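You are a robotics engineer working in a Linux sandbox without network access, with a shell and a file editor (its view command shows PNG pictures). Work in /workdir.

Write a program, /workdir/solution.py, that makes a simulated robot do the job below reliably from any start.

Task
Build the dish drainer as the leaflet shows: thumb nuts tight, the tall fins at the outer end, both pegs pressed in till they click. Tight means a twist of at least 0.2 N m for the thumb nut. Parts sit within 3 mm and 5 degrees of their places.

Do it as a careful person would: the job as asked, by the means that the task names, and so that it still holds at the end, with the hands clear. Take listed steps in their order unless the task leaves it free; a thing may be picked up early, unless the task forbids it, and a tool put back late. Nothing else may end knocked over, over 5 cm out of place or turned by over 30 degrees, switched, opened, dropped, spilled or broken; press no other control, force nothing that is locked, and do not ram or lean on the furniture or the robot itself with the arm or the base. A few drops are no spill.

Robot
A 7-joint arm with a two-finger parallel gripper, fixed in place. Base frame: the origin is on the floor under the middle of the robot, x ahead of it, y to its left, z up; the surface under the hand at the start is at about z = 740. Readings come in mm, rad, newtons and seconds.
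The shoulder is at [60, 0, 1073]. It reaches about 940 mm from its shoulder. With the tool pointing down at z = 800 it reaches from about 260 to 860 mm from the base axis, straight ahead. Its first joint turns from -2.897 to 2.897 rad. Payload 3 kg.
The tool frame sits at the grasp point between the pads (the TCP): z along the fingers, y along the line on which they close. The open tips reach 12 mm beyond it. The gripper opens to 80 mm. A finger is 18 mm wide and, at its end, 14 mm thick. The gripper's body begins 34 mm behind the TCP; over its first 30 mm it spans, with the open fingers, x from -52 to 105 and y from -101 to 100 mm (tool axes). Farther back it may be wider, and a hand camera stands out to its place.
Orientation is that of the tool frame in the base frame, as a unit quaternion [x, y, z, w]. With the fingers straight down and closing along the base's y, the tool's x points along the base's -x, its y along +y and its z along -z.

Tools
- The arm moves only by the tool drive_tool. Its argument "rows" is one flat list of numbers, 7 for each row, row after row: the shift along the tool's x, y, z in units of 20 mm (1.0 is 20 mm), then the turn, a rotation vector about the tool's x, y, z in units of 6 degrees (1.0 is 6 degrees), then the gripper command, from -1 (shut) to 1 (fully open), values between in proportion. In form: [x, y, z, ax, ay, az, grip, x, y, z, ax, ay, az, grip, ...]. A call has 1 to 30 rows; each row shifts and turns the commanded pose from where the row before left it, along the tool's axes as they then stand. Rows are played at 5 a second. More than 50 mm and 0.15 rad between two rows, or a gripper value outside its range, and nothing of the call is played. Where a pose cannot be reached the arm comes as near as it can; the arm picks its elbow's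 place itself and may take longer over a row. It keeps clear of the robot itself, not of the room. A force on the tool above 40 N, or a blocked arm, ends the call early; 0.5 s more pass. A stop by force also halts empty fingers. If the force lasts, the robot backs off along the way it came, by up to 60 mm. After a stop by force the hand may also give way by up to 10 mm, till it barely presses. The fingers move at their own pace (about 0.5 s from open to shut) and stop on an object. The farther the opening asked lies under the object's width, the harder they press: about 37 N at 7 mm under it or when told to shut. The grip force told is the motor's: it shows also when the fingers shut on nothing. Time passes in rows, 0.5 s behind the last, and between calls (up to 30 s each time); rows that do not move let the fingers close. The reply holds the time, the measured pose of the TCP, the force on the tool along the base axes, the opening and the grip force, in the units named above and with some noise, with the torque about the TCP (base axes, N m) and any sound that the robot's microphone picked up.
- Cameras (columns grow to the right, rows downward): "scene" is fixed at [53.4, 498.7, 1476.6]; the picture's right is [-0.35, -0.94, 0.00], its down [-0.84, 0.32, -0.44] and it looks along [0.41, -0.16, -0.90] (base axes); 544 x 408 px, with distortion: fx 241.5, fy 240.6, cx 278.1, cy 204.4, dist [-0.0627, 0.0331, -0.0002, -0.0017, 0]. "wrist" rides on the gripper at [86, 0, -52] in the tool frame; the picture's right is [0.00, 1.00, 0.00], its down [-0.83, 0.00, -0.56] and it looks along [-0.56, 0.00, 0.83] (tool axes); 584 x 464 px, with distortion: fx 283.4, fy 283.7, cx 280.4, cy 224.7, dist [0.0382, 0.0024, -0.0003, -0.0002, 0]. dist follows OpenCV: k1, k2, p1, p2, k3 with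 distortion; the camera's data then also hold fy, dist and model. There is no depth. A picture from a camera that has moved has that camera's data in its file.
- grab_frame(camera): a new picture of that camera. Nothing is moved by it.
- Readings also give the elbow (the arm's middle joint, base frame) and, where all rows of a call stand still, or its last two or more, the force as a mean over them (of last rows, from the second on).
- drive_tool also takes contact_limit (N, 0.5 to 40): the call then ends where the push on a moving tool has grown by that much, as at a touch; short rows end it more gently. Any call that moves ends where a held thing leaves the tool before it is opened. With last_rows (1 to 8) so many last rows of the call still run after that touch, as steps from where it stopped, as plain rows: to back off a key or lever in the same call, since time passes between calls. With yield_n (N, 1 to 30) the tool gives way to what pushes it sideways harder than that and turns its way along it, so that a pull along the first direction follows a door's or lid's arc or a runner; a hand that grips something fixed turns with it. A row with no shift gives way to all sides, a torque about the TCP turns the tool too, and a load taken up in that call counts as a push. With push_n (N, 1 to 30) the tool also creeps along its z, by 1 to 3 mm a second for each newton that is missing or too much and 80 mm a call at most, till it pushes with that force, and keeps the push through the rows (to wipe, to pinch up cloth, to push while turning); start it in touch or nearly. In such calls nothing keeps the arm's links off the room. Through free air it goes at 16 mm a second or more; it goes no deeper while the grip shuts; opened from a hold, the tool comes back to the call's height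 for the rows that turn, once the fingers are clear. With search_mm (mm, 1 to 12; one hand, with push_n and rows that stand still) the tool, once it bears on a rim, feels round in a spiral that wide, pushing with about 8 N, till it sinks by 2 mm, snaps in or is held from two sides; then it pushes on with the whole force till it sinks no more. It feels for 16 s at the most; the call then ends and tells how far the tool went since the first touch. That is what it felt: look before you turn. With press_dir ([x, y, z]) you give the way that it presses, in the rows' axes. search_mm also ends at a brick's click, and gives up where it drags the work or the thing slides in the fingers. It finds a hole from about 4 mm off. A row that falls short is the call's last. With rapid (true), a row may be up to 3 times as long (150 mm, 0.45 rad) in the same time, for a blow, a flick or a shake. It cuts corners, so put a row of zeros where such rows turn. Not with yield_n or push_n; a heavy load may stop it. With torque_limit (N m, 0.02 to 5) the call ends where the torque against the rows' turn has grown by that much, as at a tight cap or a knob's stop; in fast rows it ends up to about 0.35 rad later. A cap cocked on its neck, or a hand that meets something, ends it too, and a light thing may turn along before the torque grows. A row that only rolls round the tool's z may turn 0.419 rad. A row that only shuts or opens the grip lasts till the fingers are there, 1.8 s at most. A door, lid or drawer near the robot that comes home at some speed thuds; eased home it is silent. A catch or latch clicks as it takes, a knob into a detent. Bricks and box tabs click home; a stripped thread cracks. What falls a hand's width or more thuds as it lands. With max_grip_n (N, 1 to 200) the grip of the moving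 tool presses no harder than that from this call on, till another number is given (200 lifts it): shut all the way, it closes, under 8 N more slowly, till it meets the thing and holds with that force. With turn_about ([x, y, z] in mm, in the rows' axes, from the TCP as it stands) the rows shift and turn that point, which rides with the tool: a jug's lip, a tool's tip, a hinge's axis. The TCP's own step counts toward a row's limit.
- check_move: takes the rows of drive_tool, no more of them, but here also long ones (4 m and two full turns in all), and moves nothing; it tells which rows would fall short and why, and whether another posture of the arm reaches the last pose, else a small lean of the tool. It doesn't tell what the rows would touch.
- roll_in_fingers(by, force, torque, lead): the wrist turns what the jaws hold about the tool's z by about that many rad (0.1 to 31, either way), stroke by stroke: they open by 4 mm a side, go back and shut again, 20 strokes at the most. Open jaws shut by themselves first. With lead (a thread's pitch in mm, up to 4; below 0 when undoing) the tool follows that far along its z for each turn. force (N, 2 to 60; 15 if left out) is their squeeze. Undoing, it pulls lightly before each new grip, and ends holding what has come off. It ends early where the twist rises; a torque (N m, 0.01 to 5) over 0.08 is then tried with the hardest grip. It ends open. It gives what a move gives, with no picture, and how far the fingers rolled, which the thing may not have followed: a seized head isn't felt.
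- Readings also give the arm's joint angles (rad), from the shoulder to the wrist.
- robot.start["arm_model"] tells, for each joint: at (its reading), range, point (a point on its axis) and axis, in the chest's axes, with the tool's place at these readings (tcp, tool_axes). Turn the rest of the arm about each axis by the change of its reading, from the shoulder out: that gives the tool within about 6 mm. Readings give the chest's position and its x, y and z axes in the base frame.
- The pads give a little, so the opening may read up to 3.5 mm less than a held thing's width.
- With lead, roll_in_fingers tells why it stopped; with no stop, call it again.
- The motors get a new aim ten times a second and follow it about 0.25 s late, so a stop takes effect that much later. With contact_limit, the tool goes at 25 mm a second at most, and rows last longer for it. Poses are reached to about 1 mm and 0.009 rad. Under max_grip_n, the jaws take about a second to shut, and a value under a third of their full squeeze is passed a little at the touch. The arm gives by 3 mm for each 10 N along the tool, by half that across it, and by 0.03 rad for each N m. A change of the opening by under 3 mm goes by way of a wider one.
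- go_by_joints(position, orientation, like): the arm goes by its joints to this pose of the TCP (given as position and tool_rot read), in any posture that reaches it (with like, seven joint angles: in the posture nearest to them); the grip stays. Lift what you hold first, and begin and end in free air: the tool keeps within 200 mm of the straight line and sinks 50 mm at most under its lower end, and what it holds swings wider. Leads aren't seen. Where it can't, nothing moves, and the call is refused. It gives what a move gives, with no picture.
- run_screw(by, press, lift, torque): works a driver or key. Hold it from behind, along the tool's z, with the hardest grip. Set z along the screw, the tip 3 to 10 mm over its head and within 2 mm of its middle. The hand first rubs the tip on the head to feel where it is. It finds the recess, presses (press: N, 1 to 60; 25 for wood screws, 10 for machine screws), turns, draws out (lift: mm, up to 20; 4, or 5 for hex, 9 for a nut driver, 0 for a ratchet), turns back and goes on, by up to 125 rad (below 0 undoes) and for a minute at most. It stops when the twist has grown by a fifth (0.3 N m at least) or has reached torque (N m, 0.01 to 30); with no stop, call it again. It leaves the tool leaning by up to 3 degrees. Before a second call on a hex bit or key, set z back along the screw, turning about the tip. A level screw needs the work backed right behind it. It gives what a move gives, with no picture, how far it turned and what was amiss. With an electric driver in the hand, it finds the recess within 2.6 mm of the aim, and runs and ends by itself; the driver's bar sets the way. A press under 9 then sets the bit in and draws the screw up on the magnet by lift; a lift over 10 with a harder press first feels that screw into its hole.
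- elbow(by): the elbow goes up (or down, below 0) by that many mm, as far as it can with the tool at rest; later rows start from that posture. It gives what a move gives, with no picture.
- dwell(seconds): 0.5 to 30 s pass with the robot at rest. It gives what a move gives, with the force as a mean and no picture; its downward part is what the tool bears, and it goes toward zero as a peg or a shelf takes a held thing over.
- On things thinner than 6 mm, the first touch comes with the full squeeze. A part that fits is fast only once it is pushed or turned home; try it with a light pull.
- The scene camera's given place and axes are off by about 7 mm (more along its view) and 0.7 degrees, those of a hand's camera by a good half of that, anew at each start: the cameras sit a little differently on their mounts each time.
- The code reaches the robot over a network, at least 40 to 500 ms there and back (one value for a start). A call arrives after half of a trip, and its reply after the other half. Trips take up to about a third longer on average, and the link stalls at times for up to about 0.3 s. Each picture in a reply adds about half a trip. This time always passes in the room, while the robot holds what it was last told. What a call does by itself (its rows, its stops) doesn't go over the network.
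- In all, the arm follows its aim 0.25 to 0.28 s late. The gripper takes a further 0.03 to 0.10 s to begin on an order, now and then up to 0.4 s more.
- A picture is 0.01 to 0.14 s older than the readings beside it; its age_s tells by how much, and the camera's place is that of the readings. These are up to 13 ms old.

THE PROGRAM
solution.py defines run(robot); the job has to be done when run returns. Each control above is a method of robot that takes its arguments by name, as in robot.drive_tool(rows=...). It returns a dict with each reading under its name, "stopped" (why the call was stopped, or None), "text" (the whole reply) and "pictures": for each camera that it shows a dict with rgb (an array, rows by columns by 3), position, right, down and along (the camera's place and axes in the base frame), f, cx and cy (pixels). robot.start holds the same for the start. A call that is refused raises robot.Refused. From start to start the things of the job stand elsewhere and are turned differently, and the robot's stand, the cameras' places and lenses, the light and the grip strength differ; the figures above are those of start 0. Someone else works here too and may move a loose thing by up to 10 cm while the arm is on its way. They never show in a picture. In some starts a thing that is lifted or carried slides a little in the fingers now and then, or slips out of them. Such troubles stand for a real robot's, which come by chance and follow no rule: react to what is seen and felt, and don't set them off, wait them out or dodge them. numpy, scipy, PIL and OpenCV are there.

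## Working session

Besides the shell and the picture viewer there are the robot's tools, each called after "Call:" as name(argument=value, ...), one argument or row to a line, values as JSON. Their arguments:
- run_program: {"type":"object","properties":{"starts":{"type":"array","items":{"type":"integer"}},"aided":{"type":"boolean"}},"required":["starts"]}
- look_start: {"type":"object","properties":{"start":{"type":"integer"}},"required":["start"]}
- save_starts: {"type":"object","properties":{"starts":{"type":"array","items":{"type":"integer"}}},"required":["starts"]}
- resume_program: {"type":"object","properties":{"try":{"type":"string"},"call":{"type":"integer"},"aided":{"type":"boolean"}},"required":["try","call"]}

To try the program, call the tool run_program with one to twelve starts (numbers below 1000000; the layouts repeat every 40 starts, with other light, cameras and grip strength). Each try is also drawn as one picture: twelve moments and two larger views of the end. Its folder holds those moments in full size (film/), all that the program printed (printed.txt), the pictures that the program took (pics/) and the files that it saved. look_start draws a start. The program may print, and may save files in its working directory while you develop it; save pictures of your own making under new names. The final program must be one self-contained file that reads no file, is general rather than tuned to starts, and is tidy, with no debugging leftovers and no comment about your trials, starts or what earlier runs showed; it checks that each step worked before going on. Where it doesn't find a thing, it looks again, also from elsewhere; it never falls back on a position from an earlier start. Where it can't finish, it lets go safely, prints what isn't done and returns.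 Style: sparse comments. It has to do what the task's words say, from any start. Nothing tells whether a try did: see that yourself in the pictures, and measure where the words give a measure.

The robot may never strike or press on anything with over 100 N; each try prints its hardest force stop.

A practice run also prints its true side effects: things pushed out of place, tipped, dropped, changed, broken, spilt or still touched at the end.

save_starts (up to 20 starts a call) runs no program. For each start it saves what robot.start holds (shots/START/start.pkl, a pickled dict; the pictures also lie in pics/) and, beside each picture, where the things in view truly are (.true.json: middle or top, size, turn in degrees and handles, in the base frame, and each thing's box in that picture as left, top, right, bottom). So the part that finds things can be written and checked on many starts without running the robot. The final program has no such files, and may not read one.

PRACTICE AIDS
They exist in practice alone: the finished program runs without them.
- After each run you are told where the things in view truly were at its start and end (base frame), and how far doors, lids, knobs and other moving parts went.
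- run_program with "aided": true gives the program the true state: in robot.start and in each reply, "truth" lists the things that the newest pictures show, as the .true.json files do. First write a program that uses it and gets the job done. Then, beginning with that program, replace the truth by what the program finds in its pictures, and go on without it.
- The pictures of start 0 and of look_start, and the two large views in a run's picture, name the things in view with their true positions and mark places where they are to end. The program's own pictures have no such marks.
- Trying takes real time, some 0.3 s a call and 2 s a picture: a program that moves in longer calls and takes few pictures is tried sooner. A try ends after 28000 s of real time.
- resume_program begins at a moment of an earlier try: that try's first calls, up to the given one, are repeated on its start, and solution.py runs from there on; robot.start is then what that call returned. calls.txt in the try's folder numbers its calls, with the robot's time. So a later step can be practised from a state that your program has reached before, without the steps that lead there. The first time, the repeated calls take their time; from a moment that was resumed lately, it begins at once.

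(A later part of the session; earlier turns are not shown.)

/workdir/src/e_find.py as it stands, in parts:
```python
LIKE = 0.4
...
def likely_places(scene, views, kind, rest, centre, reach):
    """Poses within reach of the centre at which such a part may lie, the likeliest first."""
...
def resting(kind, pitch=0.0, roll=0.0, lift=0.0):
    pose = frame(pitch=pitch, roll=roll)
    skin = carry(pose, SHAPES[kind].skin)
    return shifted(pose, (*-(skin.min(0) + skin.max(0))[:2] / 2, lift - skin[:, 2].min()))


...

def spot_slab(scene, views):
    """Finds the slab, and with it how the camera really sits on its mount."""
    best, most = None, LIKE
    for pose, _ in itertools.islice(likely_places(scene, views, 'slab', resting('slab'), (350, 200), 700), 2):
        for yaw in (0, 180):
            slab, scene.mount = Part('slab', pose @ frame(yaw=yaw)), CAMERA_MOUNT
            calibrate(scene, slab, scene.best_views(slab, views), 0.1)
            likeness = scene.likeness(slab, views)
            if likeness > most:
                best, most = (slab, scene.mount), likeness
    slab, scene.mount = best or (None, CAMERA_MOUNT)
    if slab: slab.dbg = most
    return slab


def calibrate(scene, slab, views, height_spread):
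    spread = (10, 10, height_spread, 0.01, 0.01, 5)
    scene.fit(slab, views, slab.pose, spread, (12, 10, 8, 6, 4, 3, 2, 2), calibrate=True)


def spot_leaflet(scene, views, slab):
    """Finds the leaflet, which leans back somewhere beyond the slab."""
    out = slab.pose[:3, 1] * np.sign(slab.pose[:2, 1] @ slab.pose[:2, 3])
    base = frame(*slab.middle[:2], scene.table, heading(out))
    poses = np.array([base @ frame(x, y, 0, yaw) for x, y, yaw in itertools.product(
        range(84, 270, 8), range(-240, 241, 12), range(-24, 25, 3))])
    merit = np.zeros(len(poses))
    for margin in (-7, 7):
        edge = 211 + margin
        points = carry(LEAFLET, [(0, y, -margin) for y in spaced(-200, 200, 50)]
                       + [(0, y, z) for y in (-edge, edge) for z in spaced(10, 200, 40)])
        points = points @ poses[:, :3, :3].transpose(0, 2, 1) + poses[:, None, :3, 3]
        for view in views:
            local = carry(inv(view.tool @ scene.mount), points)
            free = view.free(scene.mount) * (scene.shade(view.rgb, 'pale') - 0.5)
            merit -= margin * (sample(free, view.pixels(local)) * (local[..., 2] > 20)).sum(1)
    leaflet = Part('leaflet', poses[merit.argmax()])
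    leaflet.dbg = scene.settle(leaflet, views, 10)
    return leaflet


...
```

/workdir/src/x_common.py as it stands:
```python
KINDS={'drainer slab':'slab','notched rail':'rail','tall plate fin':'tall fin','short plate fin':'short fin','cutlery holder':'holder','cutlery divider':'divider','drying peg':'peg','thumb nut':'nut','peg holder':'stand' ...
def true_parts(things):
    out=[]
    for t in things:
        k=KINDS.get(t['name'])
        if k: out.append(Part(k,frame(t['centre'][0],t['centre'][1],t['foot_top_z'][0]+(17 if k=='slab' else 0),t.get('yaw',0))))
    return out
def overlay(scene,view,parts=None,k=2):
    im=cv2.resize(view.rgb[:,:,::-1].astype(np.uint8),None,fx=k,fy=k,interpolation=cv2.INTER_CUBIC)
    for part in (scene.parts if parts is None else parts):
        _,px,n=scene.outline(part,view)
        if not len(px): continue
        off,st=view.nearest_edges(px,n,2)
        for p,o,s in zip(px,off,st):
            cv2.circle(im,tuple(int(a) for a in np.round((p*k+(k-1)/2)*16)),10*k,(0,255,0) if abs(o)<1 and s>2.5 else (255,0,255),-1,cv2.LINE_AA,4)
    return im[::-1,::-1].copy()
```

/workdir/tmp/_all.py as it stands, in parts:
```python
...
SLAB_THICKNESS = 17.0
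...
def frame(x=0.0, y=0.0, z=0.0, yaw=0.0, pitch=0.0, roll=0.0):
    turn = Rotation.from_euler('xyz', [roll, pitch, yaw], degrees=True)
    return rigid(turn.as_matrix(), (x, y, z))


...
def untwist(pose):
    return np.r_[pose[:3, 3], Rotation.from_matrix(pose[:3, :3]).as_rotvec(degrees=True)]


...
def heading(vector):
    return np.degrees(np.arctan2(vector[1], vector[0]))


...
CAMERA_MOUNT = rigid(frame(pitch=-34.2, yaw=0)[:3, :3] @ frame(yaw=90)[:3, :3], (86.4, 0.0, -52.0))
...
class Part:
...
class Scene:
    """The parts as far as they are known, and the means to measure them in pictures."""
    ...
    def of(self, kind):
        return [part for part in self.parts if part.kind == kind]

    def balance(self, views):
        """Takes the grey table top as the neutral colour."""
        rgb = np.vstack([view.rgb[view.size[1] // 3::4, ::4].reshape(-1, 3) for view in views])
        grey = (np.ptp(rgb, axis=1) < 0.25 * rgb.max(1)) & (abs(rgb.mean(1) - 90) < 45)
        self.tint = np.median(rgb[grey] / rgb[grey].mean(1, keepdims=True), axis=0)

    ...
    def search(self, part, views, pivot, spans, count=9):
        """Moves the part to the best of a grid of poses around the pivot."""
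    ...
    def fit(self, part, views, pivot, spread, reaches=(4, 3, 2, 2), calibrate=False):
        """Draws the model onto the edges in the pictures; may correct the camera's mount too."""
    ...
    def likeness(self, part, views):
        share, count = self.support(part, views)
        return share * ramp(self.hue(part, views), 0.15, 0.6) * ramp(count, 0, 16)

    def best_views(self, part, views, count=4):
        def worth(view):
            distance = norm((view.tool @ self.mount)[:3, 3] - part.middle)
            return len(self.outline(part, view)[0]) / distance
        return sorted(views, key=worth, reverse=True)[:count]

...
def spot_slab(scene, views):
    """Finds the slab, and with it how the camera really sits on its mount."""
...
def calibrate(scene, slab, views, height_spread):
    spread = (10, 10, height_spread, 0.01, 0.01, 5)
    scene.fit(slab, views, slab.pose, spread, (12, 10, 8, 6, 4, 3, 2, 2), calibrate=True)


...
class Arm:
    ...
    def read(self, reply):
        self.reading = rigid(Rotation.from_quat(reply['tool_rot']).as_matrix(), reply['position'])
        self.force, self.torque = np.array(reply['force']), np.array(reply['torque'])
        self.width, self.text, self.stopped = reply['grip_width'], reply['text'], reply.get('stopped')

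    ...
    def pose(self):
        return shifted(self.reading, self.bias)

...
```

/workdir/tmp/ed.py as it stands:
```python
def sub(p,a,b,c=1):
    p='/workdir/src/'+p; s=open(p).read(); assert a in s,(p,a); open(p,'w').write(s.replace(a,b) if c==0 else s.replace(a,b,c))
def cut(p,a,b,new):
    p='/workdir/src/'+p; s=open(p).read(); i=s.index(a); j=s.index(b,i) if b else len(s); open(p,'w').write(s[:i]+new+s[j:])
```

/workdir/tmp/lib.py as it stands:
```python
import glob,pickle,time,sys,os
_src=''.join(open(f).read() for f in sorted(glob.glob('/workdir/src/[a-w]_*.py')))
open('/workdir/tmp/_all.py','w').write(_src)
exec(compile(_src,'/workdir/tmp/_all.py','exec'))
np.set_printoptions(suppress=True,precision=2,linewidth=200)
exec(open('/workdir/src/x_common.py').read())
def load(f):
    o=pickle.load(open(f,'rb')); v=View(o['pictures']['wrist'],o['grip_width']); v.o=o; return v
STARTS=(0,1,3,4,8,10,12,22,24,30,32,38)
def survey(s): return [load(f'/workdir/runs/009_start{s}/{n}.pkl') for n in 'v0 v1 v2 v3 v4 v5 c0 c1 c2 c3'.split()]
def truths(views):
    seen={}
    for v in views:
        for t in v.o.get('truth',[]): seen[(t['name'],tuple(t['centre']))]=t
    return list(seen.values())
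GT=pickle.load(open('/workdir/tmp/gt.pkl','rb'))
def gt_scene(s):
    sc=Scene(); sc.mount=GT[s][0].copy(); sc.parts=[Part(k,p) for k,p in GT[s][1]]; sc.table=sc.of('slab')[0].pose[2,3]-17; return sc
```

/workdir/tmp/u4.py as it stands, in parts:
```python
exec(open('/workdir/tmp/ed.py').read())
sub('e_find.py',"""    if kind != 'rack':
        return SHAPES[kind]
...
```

```bash
cd /workdir && cat > tmp/c4.py <<'E'
exec(open('/workdir/tmp/lib.py').read())
for s in (1,8,22,30,0,38):
    g=gt_scene(s); V=survey(s); sc=Scene(); sc.balance(V[:6])
    def show(t,slab): print('  ',t,untwist(inv(CAMERA_MOUNT)@sc.mount).round(1),untwist(inv(g.of('slab')[0].pose)@slab.pose).round(1),'%.2f'%sc.likeness(slab,V))
    print(s,untwist(inv(CAMERA_MOUNT)@g.mount).round(1),g.of('slab')[0].pose[2,3],g.likeness(g.of('slab')[0],V))
    slab=spot_slab(sc,V[:6]); show('spot',slab); p=slab.pose
    calibrate(sc,slab,V,5); show('cal',slab)
    calibrate(sc,slab,V,5); show('cal2',slab)
    slab.pose=p; sc.mount=CAMERA_MOUNT; calibrate(sc,slab,V,5); show('reset',slab)
E
OMP_NUM_THREADS=1 python3 tmp/c4.py
```

```text
1 [-0.9 -2.2  9.4 -0.1 -0.  -0.5] 757.1371320895981 0.9249617151607963
   spot [-2.4 13.9  8.7  2.2  0.1 -0.2] [ 0.3 -6.1 -0.1 -0.1  0.  -0.5] 0.49
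   cal [-3.1 -2.5 16.4  0.3 -0.  -0.4] [ 1.6 -1.9 -6.9 -0.1  0.  -0.2] 0.79
   cal2 [-0.9 -2.2  9.4 -0.1 -0.  -0.5] [ 0.   0.   0.  -0.1  0.   0. ] 0.92
   reset [-0.9 -2.2  9.4 -0.1 -0.  -0.5] [ 0.   0.   0.  -0.1  0.  -0. ] 0.92
8 [ 1.4  3.8  0.5  0.2  0.4 -0.2] 757.1651225418777 0.9246147438567264
   spot [ 7.5 23.7  1.8  2.8 -0.1 -0.2] [-1.9 -5.8 -0.2 -0.1 -0.   0. ] 0.40
   cal [ 2.8  6.2  8.5  0.6  0.4 -0.2] [-0.7  1.9 -7.4 -0.1 -0.   0.1] 0.78
   cal2 [ 2.8  6.1  8.5  0.6  0.4 -0.2] [-0.8  1.9 -7.5 -0.1 -0.   0.1] 0.78
   reset [ 1.4  3.7  0.5  0.2  0.4 -0.2] [-0.   0.   0.  -0.1 -0.  -0. ] 0.92
22 [ 4.1  2.2  1.1 -0.2  0.2 -0.1] 757.418627878101 0.9493670886075949
   spot [-1.  19.2  1.7  2.1  0.2  0.2] [ 4.5 -6.2 -0.4 -0.  -0.  -0.2] 0.50
   cal [ 1.9  1.9  8.   0.2  0.2 -0. ] [ 1.7 -1.2 -6.9 -0.  -0.  -0.1] 0.84
   cal2 [ 4.1  2.2  1.1 -0.2  0.2 -0.1] [-0. -0. -0. -0. -0. -0.] 0.95
   reset [ 4.1  2.2  1.1 -0.2  0.2 -0.1] [-0.  0.  0. -0. -0. -0.] 0.95
30 [ 2.7  0.8 -3.7 -0.2 -0.1 -0.4] 757.2727199925226 0.9456692913385827
   spot [-2.9 16.1 -4.2  1.7  0.1 -0.2] [ 3.3 -3.8 -0.3  0.  -0.   1. ] 0.53
   cal [ 0.5  0.3  4.8  0.2 -0.1 -0.3] [ 1.7 -1.5 -8.4  0.  -0.  -0.1] 0.81
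   cal2 [ 2.7  0.8 -3.7 -0.2 -0.1 -0.4] [ 0.  0. -0.  0.  0. -0.] 0.95
   reset [ 2.7  0.8 -3.7 -0.2 -0.1 -0.4] [-0.  0.  0.  0. -0. -0.] 0.95
0 [-5.6  0.4 -5.7  0.  -0.1  0. ] 756.814206759233 0.8687477829017382
   spot [-2.2 14.6 -3.5  2.1  0.  -0.3] [3.8 5.7 0.2 0.1 0.  0.5] 0.53
   cal [-5.6  0.4 -5.7  0.  -0.1  0. ] [ 0.1 -0.   0.   0.1  0.  -0. ] 0.87
   cal2 [-5.6  0.4 -5.7  0.  -0.1  0. ] [ 0.  -0.   0.   0.1  0.  -0. ] 0.87
   reset [-5.6  0.4 -5.7  0.  -0.1  0. ] [ 0.  -0.   0.   0.1  0.  -0. ] 0.87
38 [-3.4  2.1 -4.   0.1  0.1  0.2] 757.359371508132 0.941332323996972
   spot [ 1.6 22.1 -3.7  2.5 -0.1 -0.1] [-3.7 -5.2 -0.4  0.  -0.   0.2] 0.46
   cal [-3.4  2.1 -4.   0.1  0.1  0.2] [-0.  0.  0.  0. -0. -0.] 0.94
   cal2 [-3.4  2.1 -4.   0.1  0.1  0.2] [-0.  0.  0.  0. -0. -0.] 0.94
   reset [-3.4  2.1 -4.   0.1  0.1  0.2] [-0.  0.  0.  0. -0. -0.] 0.94
```

```bash
cd /workdir && cat > tmp/u5.py <<'E'
exec(open('/workdir/tmp/ed.py').read())
cut('e_find.py','def spot_slab','def spot_leaflet','''def spot_slab(scene, views):
    """Finds the slab roughly; it is checked in one picture, as the camera is not calibrated yet."""
    best, most = None, LIKE
    places = likely_places(scene, views, 'slab', resting('slab'), (350, 200), 700)
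    for (pose, _), yaw in itertools.product(itertools.islice(places, 2), (0, 180)):
        slab = Part('slab', pose @ frame(yaw=yaw))
        view = scene.best_views(slab, views, 1)
        scene.search(slab, view, slab.pose, (12, 12, 9, 0, 0, 2), 7)
        scene.fit(slab, view, slab.pose, (10, 10, 10, 0.7, 0.7, 3), (5, 4, 3, 2))
        likeness = scene.likeness(slab, view)
        if likeness > most:
            best, most = Part('slab', frame(*slab.pose[:2, 3], pose[2, 3], heading(slab.pose[:3, 0]))), likeness
            best.dbg = most
    return best


def calibrate(scene, slab, views):
    """Measures the slab together with how the camera really sits on its mount."""
    start, trials = slab.pose, []
    for depth in (0, -7, 7):
        slab.pose, scene.mount = start, CAMERA_MOUNT @ frame(z=depth)
        for reaches, height in (((12, 10, 8, 6, 4), 0.1), ((6, 4, 3, 2, 2), 5)):
            scene.fit(slab, views, slab.pose, (10, 10, height, 0.01, 0.01, 5), reaches, calibrate=True)
        trials.append((scene.likeness(slab, views), slab.pose, scene.mount))
    slab.all = [t[0] for t in trials]
    likeness, slab.pose, scene.mount = max(trials, key=lambda trial: trial[0])
    scene.table = slab.pose[2, 3] - SLAB_THICKNESS
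    return likeness


''')
E
python3 tmp/u5.py; cat > tmp/c4.py <<'E'
exec(open('/workdir/tmp/lib.py').read())
for s in STARTS:
    g=gt_scene(s); V=survey(s); sc=Scene(); sc.balance(V[:6])
    slab=spot_slab(sc,V[:6]); print(s,'%.2f'%slab.dbg,untwist(inv(g.of('slab')[0].pose)@slab.pose).round(1),end=' ')
    sc.parts=[slab]; lf=spot_leaflet(sc,V[:6],slab); sc.parts.append(lf); t=time.time()
    calibrate(sc,slab,V); print('leaf %.2f'%lf.dbg,np.array(slab.all),untwist(inv(g.of('slab')[0].pose)@slab.pose).round(1),untwist(inv(g.mount)@sc.mount).round(1)[:3],'%.1f'%(time.time()-t))
E
OMP_NUM_THREADS=1 python3 tmp/c4.py
```

```text
0 0.81 [ 5.5 -2.4  0.2  0.1  0.  -0.1] leaf 0.59 [0.87 0.87 0.87] [ 0.  -0.   0.   0.1  0.  -0. ] [ 0. -0. -0.] 1.1
1 0.89 [-0.8 -3.3 -0.1 -0.1  0.  -0.5] leaf 0.68 [0.92 0.92 0.92] [ 0.   0.   0.  -0.1  0.  -0. ] [ 0. -0. -0.] 1.0
3 0.92 [ 2.  -2.4 -0.7 -0.   0.  -0.2] leaf 0.87 [0.94 0.94 0.94] [ 0.  0.  0. -0.  0.  0.] [-0. -0. -0.] 1.5
4 0.87 [-0.4 -2.  -0.2 -0.1 -0.   0.1] leaf 0.89 [0.94 0.94 0.94] [-0.1  0.   0.  -0.  -0.  -0. ] [-0. -0.  0.] 1.2
8 0.93 [ 5.3 -3.4 -0.2 -0.1 -0.  -0.1] leaf 0.70 [0.92 0.92 0.92] [-0.   0.   0.  -0.1 -0.  -0. ] [-0. -0. -0.] 1.1
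10 0.85 [ 6.5 -1.2  0.1 -0.  -0.   0.4] leaf 0.81 [0.93 0.93 0.93] [-0.  0.  0. -0. -0. -0.] [-0. -0. -0.] 1.1
12 0.87 [-4.3  1.8 -0.1 -0.   0.   0.3] leaf 0.85 [0.93 0.93 0.93] [ 0.1  0.  -0.  -0.   0.   0. ] [ 0. -0. -0.] 0.9
22 0.95 [ 7.6 -1.9 -0.4 -0.  -0.  -0.1] leaf 0.74 [0.95 0.95 0.95] [-0.  0.  0. -0. -0. -0.] [ 0. -0.  0.] 1.1
24 0.83 [ 3.2 -0.2 -0.2 -0.1 -0.   0.2] leaf 0.78 [0.9 0.9 0.9] [-0.   0.   0.  -0.1 -0.  -0. ] [ 0. -0. -0.] 1.4
30 0.91 [ 2.8 -0.4 -0.3  0.  -0.  -0.3] leaf 0.79 [0.95 0.95 0.95] [-0.  0.  0.  0. -0. -0.] [ 0.  0. -0.] 1.2
32 0.93 [ 5.7 -2.1 -0.1 -0.  -0.  -0.2] leaf 0.70 [0.94 0.94 0.94] [-0.1 -0.  -0.  -0.  -0.  -0. ] [-0. -0.  0.] 1.0
38 0.95 [-2.9  0.1 -0.4  0.  -0.   0.2] leaf 0.79 [0.94 0.94 0.94] [-0.  0.  0. -0. -0. -0.] [0. 0. 0.] 1.1
```

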